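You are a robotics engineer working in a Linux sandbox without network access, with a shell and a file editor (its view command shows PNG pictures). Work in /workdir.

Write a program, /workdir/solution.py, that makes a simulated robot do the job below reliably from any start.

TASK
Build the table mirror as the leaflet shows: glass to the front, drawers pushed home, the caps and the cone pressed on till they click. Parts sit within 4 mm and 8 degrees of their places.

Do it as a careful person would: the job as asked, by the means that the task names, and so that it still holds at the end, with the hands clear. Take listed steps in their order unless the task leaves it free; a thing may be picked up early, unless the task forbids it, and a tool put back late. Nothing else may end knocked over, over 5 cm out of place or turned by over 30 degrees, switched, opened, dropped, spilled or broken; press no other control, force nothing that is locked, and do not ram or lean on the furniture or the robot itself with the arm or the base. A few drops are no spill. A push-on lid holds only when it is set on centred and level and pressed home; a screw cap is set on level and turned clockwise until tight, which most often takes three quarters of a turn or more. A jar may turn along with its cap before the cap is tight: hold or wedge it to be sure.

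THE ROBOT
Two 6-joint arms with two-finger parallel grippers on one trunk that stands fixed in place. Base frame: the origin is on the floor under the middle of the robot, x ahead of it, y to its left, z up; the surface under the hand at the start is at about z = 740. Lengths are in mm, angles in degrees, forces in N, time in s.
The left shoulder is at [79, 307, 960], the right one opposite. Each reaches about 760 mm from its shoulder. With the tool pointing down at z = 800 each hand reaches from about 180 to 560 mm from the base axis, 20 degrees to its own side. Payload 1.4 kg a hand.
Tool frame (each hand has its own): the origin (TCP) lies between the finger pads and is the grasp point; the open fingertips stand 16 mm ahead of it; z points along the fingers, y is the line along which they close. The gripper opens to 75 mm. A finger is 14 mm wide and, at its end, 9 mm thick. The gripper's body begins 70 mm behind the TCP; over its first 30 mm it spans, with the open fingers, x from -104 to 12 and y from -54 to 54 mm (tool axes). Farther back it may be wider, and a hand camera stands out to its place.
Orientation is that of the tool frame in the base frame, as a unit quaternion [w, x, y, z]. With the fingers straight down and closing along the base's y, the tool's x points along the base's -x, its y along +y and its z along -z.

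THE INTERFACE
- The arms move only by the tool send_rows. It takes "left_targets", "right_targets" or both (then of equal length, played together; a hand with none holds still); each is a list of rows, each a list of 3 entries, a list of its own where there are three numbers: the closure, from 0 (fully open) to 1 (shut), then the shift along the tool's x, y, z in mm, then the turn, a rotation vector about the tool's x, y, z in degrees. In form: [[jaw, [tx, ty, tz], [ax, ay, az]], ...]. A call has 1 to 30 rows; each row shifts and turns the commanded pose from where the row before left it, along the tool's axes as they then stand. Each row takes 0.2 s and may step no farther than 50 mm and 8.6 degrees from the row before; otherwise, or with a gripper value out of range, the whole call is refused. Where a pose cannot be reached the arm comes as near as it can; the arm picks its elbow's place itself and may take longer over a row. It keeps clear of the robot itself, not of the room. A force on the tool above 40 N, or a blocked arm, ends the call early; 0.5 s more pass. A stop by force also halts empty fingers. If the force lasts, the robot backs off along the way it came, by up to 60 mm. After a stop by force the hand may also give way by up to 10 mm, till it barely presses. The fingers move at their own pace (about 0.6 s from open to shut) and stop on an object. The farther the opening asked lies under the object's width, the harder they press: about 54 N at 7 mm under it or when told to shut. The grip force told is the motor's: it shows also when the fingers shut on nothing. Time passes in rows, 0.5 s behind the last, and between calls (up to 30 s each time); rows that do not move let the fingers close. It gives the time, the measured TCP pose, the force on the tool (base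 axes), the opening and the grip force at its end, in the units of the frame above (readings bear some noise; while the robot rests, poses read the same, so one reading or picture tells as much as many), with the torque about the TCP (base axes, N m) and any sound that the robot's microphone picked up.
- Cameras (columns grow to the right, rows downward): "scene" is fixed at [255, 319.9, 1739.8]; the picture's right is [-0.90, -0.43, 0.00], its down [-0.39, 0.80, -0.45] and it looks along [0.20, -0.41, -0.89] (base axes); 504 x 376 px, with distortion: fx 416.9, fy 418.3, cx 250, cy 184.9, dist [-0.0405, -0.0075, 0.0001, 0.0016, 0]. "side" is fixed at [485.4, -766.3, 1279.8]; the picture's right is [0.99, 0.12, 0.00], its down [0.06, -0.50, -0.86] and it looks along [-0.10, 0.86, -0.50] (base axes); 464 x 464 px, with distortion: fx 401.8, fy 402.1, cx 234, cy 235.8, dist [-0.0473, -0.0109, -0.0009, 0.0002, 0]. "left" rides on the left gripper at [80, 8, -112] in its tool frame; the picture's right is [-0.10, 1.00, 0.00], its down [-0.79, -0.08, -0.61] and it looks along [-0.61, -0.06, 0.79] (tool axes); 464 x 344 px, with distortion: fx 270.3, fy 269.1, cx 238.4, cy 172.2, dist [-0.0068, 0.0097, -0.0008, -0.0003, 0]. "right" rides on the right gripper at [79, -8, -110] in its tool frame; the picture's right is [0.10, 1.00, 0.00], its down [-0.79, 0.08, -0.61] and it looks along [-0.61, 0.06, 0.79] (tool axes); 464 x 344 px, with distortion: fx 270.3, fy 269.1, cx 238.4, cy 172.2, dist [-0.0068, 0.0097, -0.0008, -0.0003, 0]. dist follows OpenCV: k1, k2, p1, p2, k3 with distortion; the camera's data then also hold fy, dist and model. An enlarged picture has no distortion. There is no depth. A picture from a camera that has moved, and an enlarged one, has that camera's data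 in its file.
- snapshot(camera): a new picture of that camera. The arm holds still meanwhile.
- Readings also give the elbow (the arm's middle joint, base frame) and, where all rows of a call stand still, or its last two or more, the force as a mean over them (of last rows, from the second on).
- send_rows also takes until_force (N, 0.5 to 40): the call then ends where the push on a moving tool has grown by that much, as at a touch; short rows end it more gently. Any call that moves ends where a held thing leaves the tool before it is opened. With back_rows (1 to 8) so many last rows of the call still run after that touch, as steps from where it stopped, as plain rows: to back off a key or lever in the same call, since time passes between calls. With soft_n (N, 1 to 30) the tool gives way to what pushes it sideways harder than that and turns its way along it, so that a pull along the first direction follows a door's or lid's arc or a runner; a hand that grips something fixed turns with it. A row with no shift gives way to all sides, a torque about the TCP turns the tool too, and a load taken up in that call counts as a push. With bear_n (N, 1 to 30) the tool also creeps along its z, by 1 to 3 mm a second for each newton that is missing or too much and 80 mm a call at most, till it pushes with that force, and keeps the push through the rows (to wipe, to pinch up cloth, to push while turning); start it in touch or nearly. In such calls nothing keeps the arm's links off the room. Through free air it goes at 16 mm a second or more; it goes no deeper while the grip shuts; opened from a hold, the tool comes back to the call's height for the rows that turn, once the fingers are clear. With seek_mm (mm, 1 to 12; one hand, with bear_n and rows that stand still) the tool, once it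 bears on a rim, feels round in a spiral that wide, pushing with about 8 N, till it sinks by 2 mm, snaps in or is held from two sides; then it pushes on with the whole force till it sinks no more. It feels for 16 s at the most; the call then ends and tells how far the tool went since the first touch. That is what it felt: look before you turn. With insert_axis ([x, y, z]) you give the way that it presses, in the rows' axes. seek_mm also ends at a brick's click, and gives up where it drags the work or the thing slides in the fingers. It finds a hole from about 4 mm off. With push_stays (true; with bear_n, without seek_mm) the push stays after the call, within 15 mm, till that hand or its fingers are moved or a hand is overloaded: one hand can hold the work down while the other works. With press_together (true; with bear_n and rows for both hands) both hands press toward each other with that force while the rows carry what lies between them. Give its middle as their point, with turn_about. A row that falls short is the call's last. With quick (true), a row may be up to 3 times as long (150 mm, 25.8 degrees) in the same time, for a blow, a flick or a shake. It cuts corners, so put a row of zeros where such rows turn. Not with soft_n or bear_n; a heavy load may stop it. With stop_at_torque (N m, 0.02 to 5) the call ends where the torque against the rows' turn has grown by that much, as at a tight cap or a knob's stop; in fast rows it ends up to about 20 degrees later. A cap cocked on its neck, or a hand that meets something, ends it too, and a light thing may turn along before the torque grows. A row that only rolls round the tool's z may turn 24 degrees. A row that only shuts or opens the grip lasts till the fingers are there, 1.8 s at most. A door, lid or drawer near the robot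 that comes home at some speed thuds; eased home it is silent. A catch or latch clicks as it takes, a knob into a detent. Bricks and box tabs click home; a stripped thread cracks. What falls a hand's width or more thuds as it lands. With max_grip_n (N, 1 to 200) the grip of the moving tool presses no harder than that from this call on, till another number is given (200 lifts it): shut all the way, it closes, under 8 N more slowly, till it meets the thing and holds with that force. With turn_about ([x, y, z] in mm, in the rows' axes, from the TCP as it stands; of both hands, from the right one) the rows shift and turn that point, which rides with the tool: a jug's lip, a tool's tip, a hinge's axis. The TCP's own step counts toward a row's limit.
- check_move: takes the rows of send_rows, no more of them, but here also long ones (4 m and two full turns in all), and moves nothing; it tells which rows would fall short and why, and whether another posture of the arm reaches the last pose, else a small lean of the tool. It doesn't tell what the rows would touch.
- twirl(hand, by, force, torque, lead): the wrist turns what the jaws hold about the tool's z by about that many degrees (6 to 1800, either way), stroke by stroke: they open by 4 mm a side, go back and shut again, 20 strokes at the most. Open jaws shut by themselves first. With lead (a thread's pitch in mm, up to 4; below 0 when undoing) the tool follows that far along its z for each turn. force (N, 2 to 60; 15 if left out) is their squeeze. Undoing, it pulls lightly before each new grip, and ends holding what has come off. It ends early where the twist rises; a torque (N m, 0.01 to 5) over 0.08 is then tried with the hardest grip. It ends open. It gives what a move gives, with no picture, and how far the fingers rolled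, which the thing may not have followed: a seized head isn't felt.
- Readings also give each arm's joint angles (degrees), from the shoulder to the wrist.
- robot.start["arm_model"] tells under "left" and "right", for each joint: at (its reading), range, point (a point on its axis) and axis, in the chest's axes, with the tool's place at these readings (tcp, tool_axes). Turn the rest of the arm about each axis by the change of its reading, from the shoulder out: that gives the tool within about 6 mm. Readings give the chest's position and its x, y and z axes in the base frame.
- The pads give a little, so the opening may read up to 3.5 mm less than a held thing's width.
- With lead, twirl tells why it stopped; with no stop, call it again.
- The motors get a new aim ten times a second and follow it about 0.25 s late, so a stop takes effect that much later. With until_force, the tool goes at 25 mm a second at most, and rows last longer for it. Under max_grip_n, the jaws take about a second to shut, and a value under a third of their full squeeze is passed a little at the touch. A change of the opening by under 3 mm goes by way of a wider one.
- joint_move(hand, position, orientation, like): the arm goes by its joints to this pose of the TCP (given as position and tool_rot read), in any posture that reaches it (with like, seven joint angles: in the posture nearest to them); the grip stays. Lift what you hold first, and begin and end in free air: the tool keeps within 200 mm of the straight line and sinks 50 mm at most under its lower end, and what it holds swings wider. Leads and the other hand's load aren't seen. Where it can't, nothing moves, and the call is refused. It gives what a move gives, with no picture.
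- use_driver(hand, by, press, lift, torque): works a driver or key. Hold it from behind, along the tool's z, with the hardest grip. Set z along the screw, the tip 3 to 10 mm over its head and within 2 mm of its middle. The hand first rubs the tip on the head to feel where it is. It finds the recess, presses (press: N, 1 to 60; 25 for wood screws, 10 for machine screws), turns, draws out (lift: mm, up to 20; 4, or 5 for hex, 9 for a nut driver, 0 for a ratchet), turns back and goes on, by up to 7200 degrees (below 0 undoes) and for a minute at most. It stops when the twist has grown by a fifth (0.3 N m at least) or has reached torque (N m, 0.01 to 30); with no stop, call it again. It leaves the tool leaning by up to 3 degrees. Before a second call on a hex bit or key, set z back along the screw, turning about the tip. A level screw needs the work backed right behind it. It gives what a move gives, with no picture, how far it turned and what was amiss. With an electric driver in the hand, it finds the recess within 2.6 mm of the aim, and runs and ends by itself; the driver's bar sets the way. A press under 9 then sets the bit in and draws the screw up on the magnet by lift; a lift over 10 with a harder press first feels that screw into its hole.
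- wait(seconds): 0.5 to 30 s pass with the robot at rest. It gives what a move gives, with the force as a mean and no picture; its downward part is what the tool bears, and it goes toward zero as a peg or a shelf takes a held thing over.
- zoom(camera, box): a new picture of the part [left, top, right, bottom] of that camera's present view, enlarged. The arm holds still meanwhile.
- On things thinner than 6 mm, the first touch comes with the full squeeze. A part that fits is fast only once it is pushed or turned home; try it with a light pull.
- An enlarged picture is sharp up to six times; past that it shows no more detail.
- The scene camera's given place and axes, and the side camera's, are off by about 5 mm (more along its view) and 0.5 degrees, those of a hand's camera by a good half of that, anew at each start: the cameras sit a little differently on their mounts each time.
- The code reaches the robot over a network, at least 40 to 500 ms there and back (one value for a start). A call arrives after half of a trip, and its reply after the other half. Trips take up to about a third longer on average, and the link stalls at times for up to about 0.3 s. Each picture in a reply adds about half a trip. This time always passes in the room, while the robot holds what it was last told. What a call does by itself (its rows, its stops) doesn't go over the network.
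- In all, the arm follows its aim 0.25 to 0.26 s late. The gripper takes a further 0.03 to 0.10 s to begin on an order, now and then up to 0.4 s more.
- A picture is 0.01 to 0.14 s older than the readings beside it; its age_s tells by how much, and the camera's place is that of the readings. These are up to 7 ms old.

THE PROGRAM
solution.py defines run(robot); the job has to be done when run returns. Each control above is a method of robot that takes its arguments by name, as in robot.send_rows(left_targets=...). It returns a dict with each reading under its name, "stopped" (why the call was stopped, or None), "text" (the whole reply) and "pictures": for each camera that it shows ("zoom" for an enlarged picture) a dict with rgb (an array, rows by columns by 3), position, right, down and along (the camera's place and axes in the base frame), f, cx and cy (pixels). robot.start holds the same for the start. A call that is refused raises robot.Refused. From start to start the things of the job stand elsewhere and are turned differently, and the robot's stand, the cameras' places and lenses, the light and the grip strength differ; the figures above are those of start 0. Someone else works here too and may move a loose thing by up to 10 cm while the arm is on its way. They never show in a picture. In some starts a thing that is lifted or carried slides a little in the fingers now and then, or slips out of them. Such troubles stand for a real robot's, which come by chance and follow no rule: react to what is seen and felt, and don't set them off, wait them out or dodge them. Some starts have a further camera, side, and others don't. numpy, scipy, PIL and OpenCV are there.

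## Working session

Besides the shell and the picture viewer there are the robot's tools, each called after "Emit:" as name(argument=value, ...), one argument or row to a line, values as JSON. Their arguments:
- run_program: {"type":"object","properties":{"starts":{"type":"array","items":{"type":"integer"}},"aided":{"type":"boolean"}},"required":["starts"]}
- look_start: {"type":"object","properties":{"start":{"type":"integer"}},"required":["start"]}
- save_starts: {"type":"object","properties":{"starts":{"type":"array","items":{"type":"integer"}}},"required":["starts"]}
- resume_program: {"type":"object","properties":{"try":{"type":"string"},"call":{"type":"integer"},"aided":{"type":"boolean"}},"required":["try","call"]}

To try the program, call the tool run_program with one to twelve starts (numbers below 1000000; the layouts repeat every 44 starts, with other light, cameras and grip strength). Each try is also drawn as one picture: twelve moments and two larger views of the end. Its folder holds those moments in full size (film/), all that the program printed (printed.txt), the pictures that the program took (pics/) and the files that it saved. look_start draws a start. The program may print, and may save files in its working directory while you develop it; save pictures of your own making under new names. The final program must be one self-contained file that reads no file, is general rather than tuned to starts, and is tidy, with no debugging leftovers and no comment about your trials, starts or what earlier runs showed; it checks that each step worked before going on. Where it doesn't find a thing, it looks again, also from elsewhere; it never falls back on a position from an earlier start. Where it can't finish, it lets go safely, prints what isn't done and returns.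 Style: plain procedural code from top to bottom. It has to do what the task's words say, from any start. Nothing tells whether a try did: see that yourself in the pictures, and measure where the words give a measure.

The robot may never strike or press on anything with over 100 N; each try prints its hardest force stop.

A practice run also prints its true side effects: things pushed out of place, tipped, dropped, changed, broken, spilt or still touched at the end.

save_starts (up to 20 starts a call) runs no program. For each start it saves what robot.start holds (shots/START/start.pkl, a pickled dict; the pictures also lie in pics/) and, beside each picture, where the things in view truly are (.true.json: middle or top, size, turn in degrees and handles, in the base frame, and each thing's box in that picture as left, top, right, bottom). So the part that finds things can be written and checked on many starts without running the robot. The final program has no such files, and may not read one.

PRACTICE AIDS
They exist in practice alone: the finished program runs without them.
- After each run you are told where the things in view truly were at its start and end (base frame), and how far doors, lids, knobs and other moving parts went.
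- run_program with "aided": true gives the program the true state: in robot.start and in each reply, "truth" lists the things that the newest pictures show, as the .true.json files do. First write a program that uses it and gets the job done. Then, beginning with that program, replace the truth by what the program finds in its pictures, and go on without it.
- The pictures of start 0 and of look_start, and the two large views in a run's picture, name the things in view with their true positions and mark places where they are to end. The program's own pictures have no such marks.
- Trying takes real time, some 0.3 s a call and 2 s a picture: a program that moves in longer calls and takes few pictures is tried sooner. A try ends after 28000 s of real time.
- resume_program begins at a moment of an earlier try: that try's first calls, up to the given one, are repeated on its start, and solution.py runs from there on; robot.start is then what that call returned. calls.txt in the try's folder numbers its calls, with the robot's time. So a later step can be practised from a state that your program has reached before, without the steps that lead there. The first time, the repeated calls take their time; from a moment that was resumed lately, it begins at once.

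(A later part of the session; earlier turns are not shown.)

View /workdir/runs/058_start249/film.png

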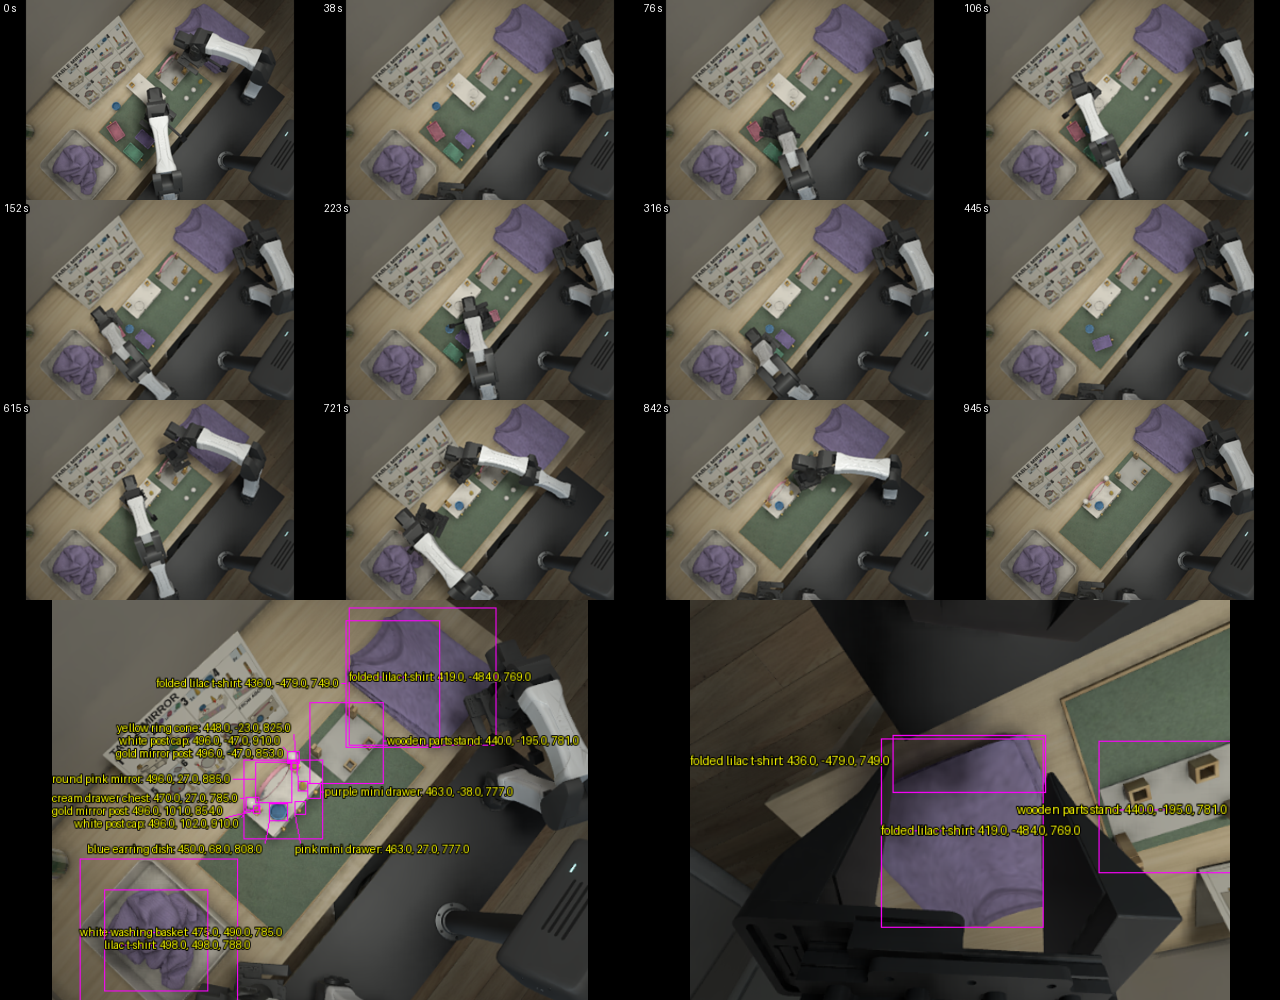

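```bash
cd /workdir; grep -nE "^(import|from) " solution.py; echo ---; grep -nEi "open\(|truth|pickle|imwrite|imread|np\.(load|save)|debug|hook\.py|TODO|start [0-9]|layout|trial" solution.py; echo ---; grep -n "print(" solution.py; python3 -m py_compile solution.py && echo compiles; python3 -m pyflakes solution.py 2>/dev/null | head; for s in 217 261 236 242 241 232 219 212; do echo == $s; cut -c1-110 runs/055_start$s/printed.txt; done
```

```text
6:from itertools import product
8:import cv2
9:import numpy as np
10:from scipy.linalg import block_diag
11:from scipy.spatial import ConvexHull
12:from scipy.spatial.transform import Rotation
---
734:            trial = z[:, None] + shrink * rng.standard_normal((len(z), 30, 6)) @ step.T
735:            trial[:, 0] = z
736:            s = scores(trial.reshape(-1, 6), soft).reshape(len(z), -1)
737:            z, best = trial[np.arange(len(z)), s.argmax(axis=1)], s.max(axis=1)
---
2736:            print('Trouble:', trouble)
2750:            print('The mirror is built.')
2753:            print('Trouble:', trouble)
2756:    print('Not done:', ', '.join(name for name in PARTS[1:] if name not in DONE) or 'the last check')
compiles
== 217
Trouble: the left arm was stopped: stopped in row 9 (left hand): the force on the tool passed its limit at 43 
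Trouble: the green drawer cannot be brought to its place
Trouble: the green drawer has left the fingers
Trouble: the cap 1 does not go into its seat
The mirror is built.
== 261
Trouble: the green drawer has left the fingers
The mirror is built.
== 236
Trouble: the cone cannot be put there as it lies in the fingers
The mirror is built.
== 242
Trouble: the green drawer is not seen where it was
The mirror is built.
== 241
Trouble: the cap 2 does not go into its seat
The mirror is built.
== 232
Trouble: the mirror lies too far out for this grip
The mirror is built.
== 219
Trouble: the dish lies too far out for this grip
Trouble: the cap 1 is not seen where it was
The mirror is built.
== 212
Trouble: the chest is not seen where it was
Trouble: the cap 2 is not seen where it was
The mirror is built.
```

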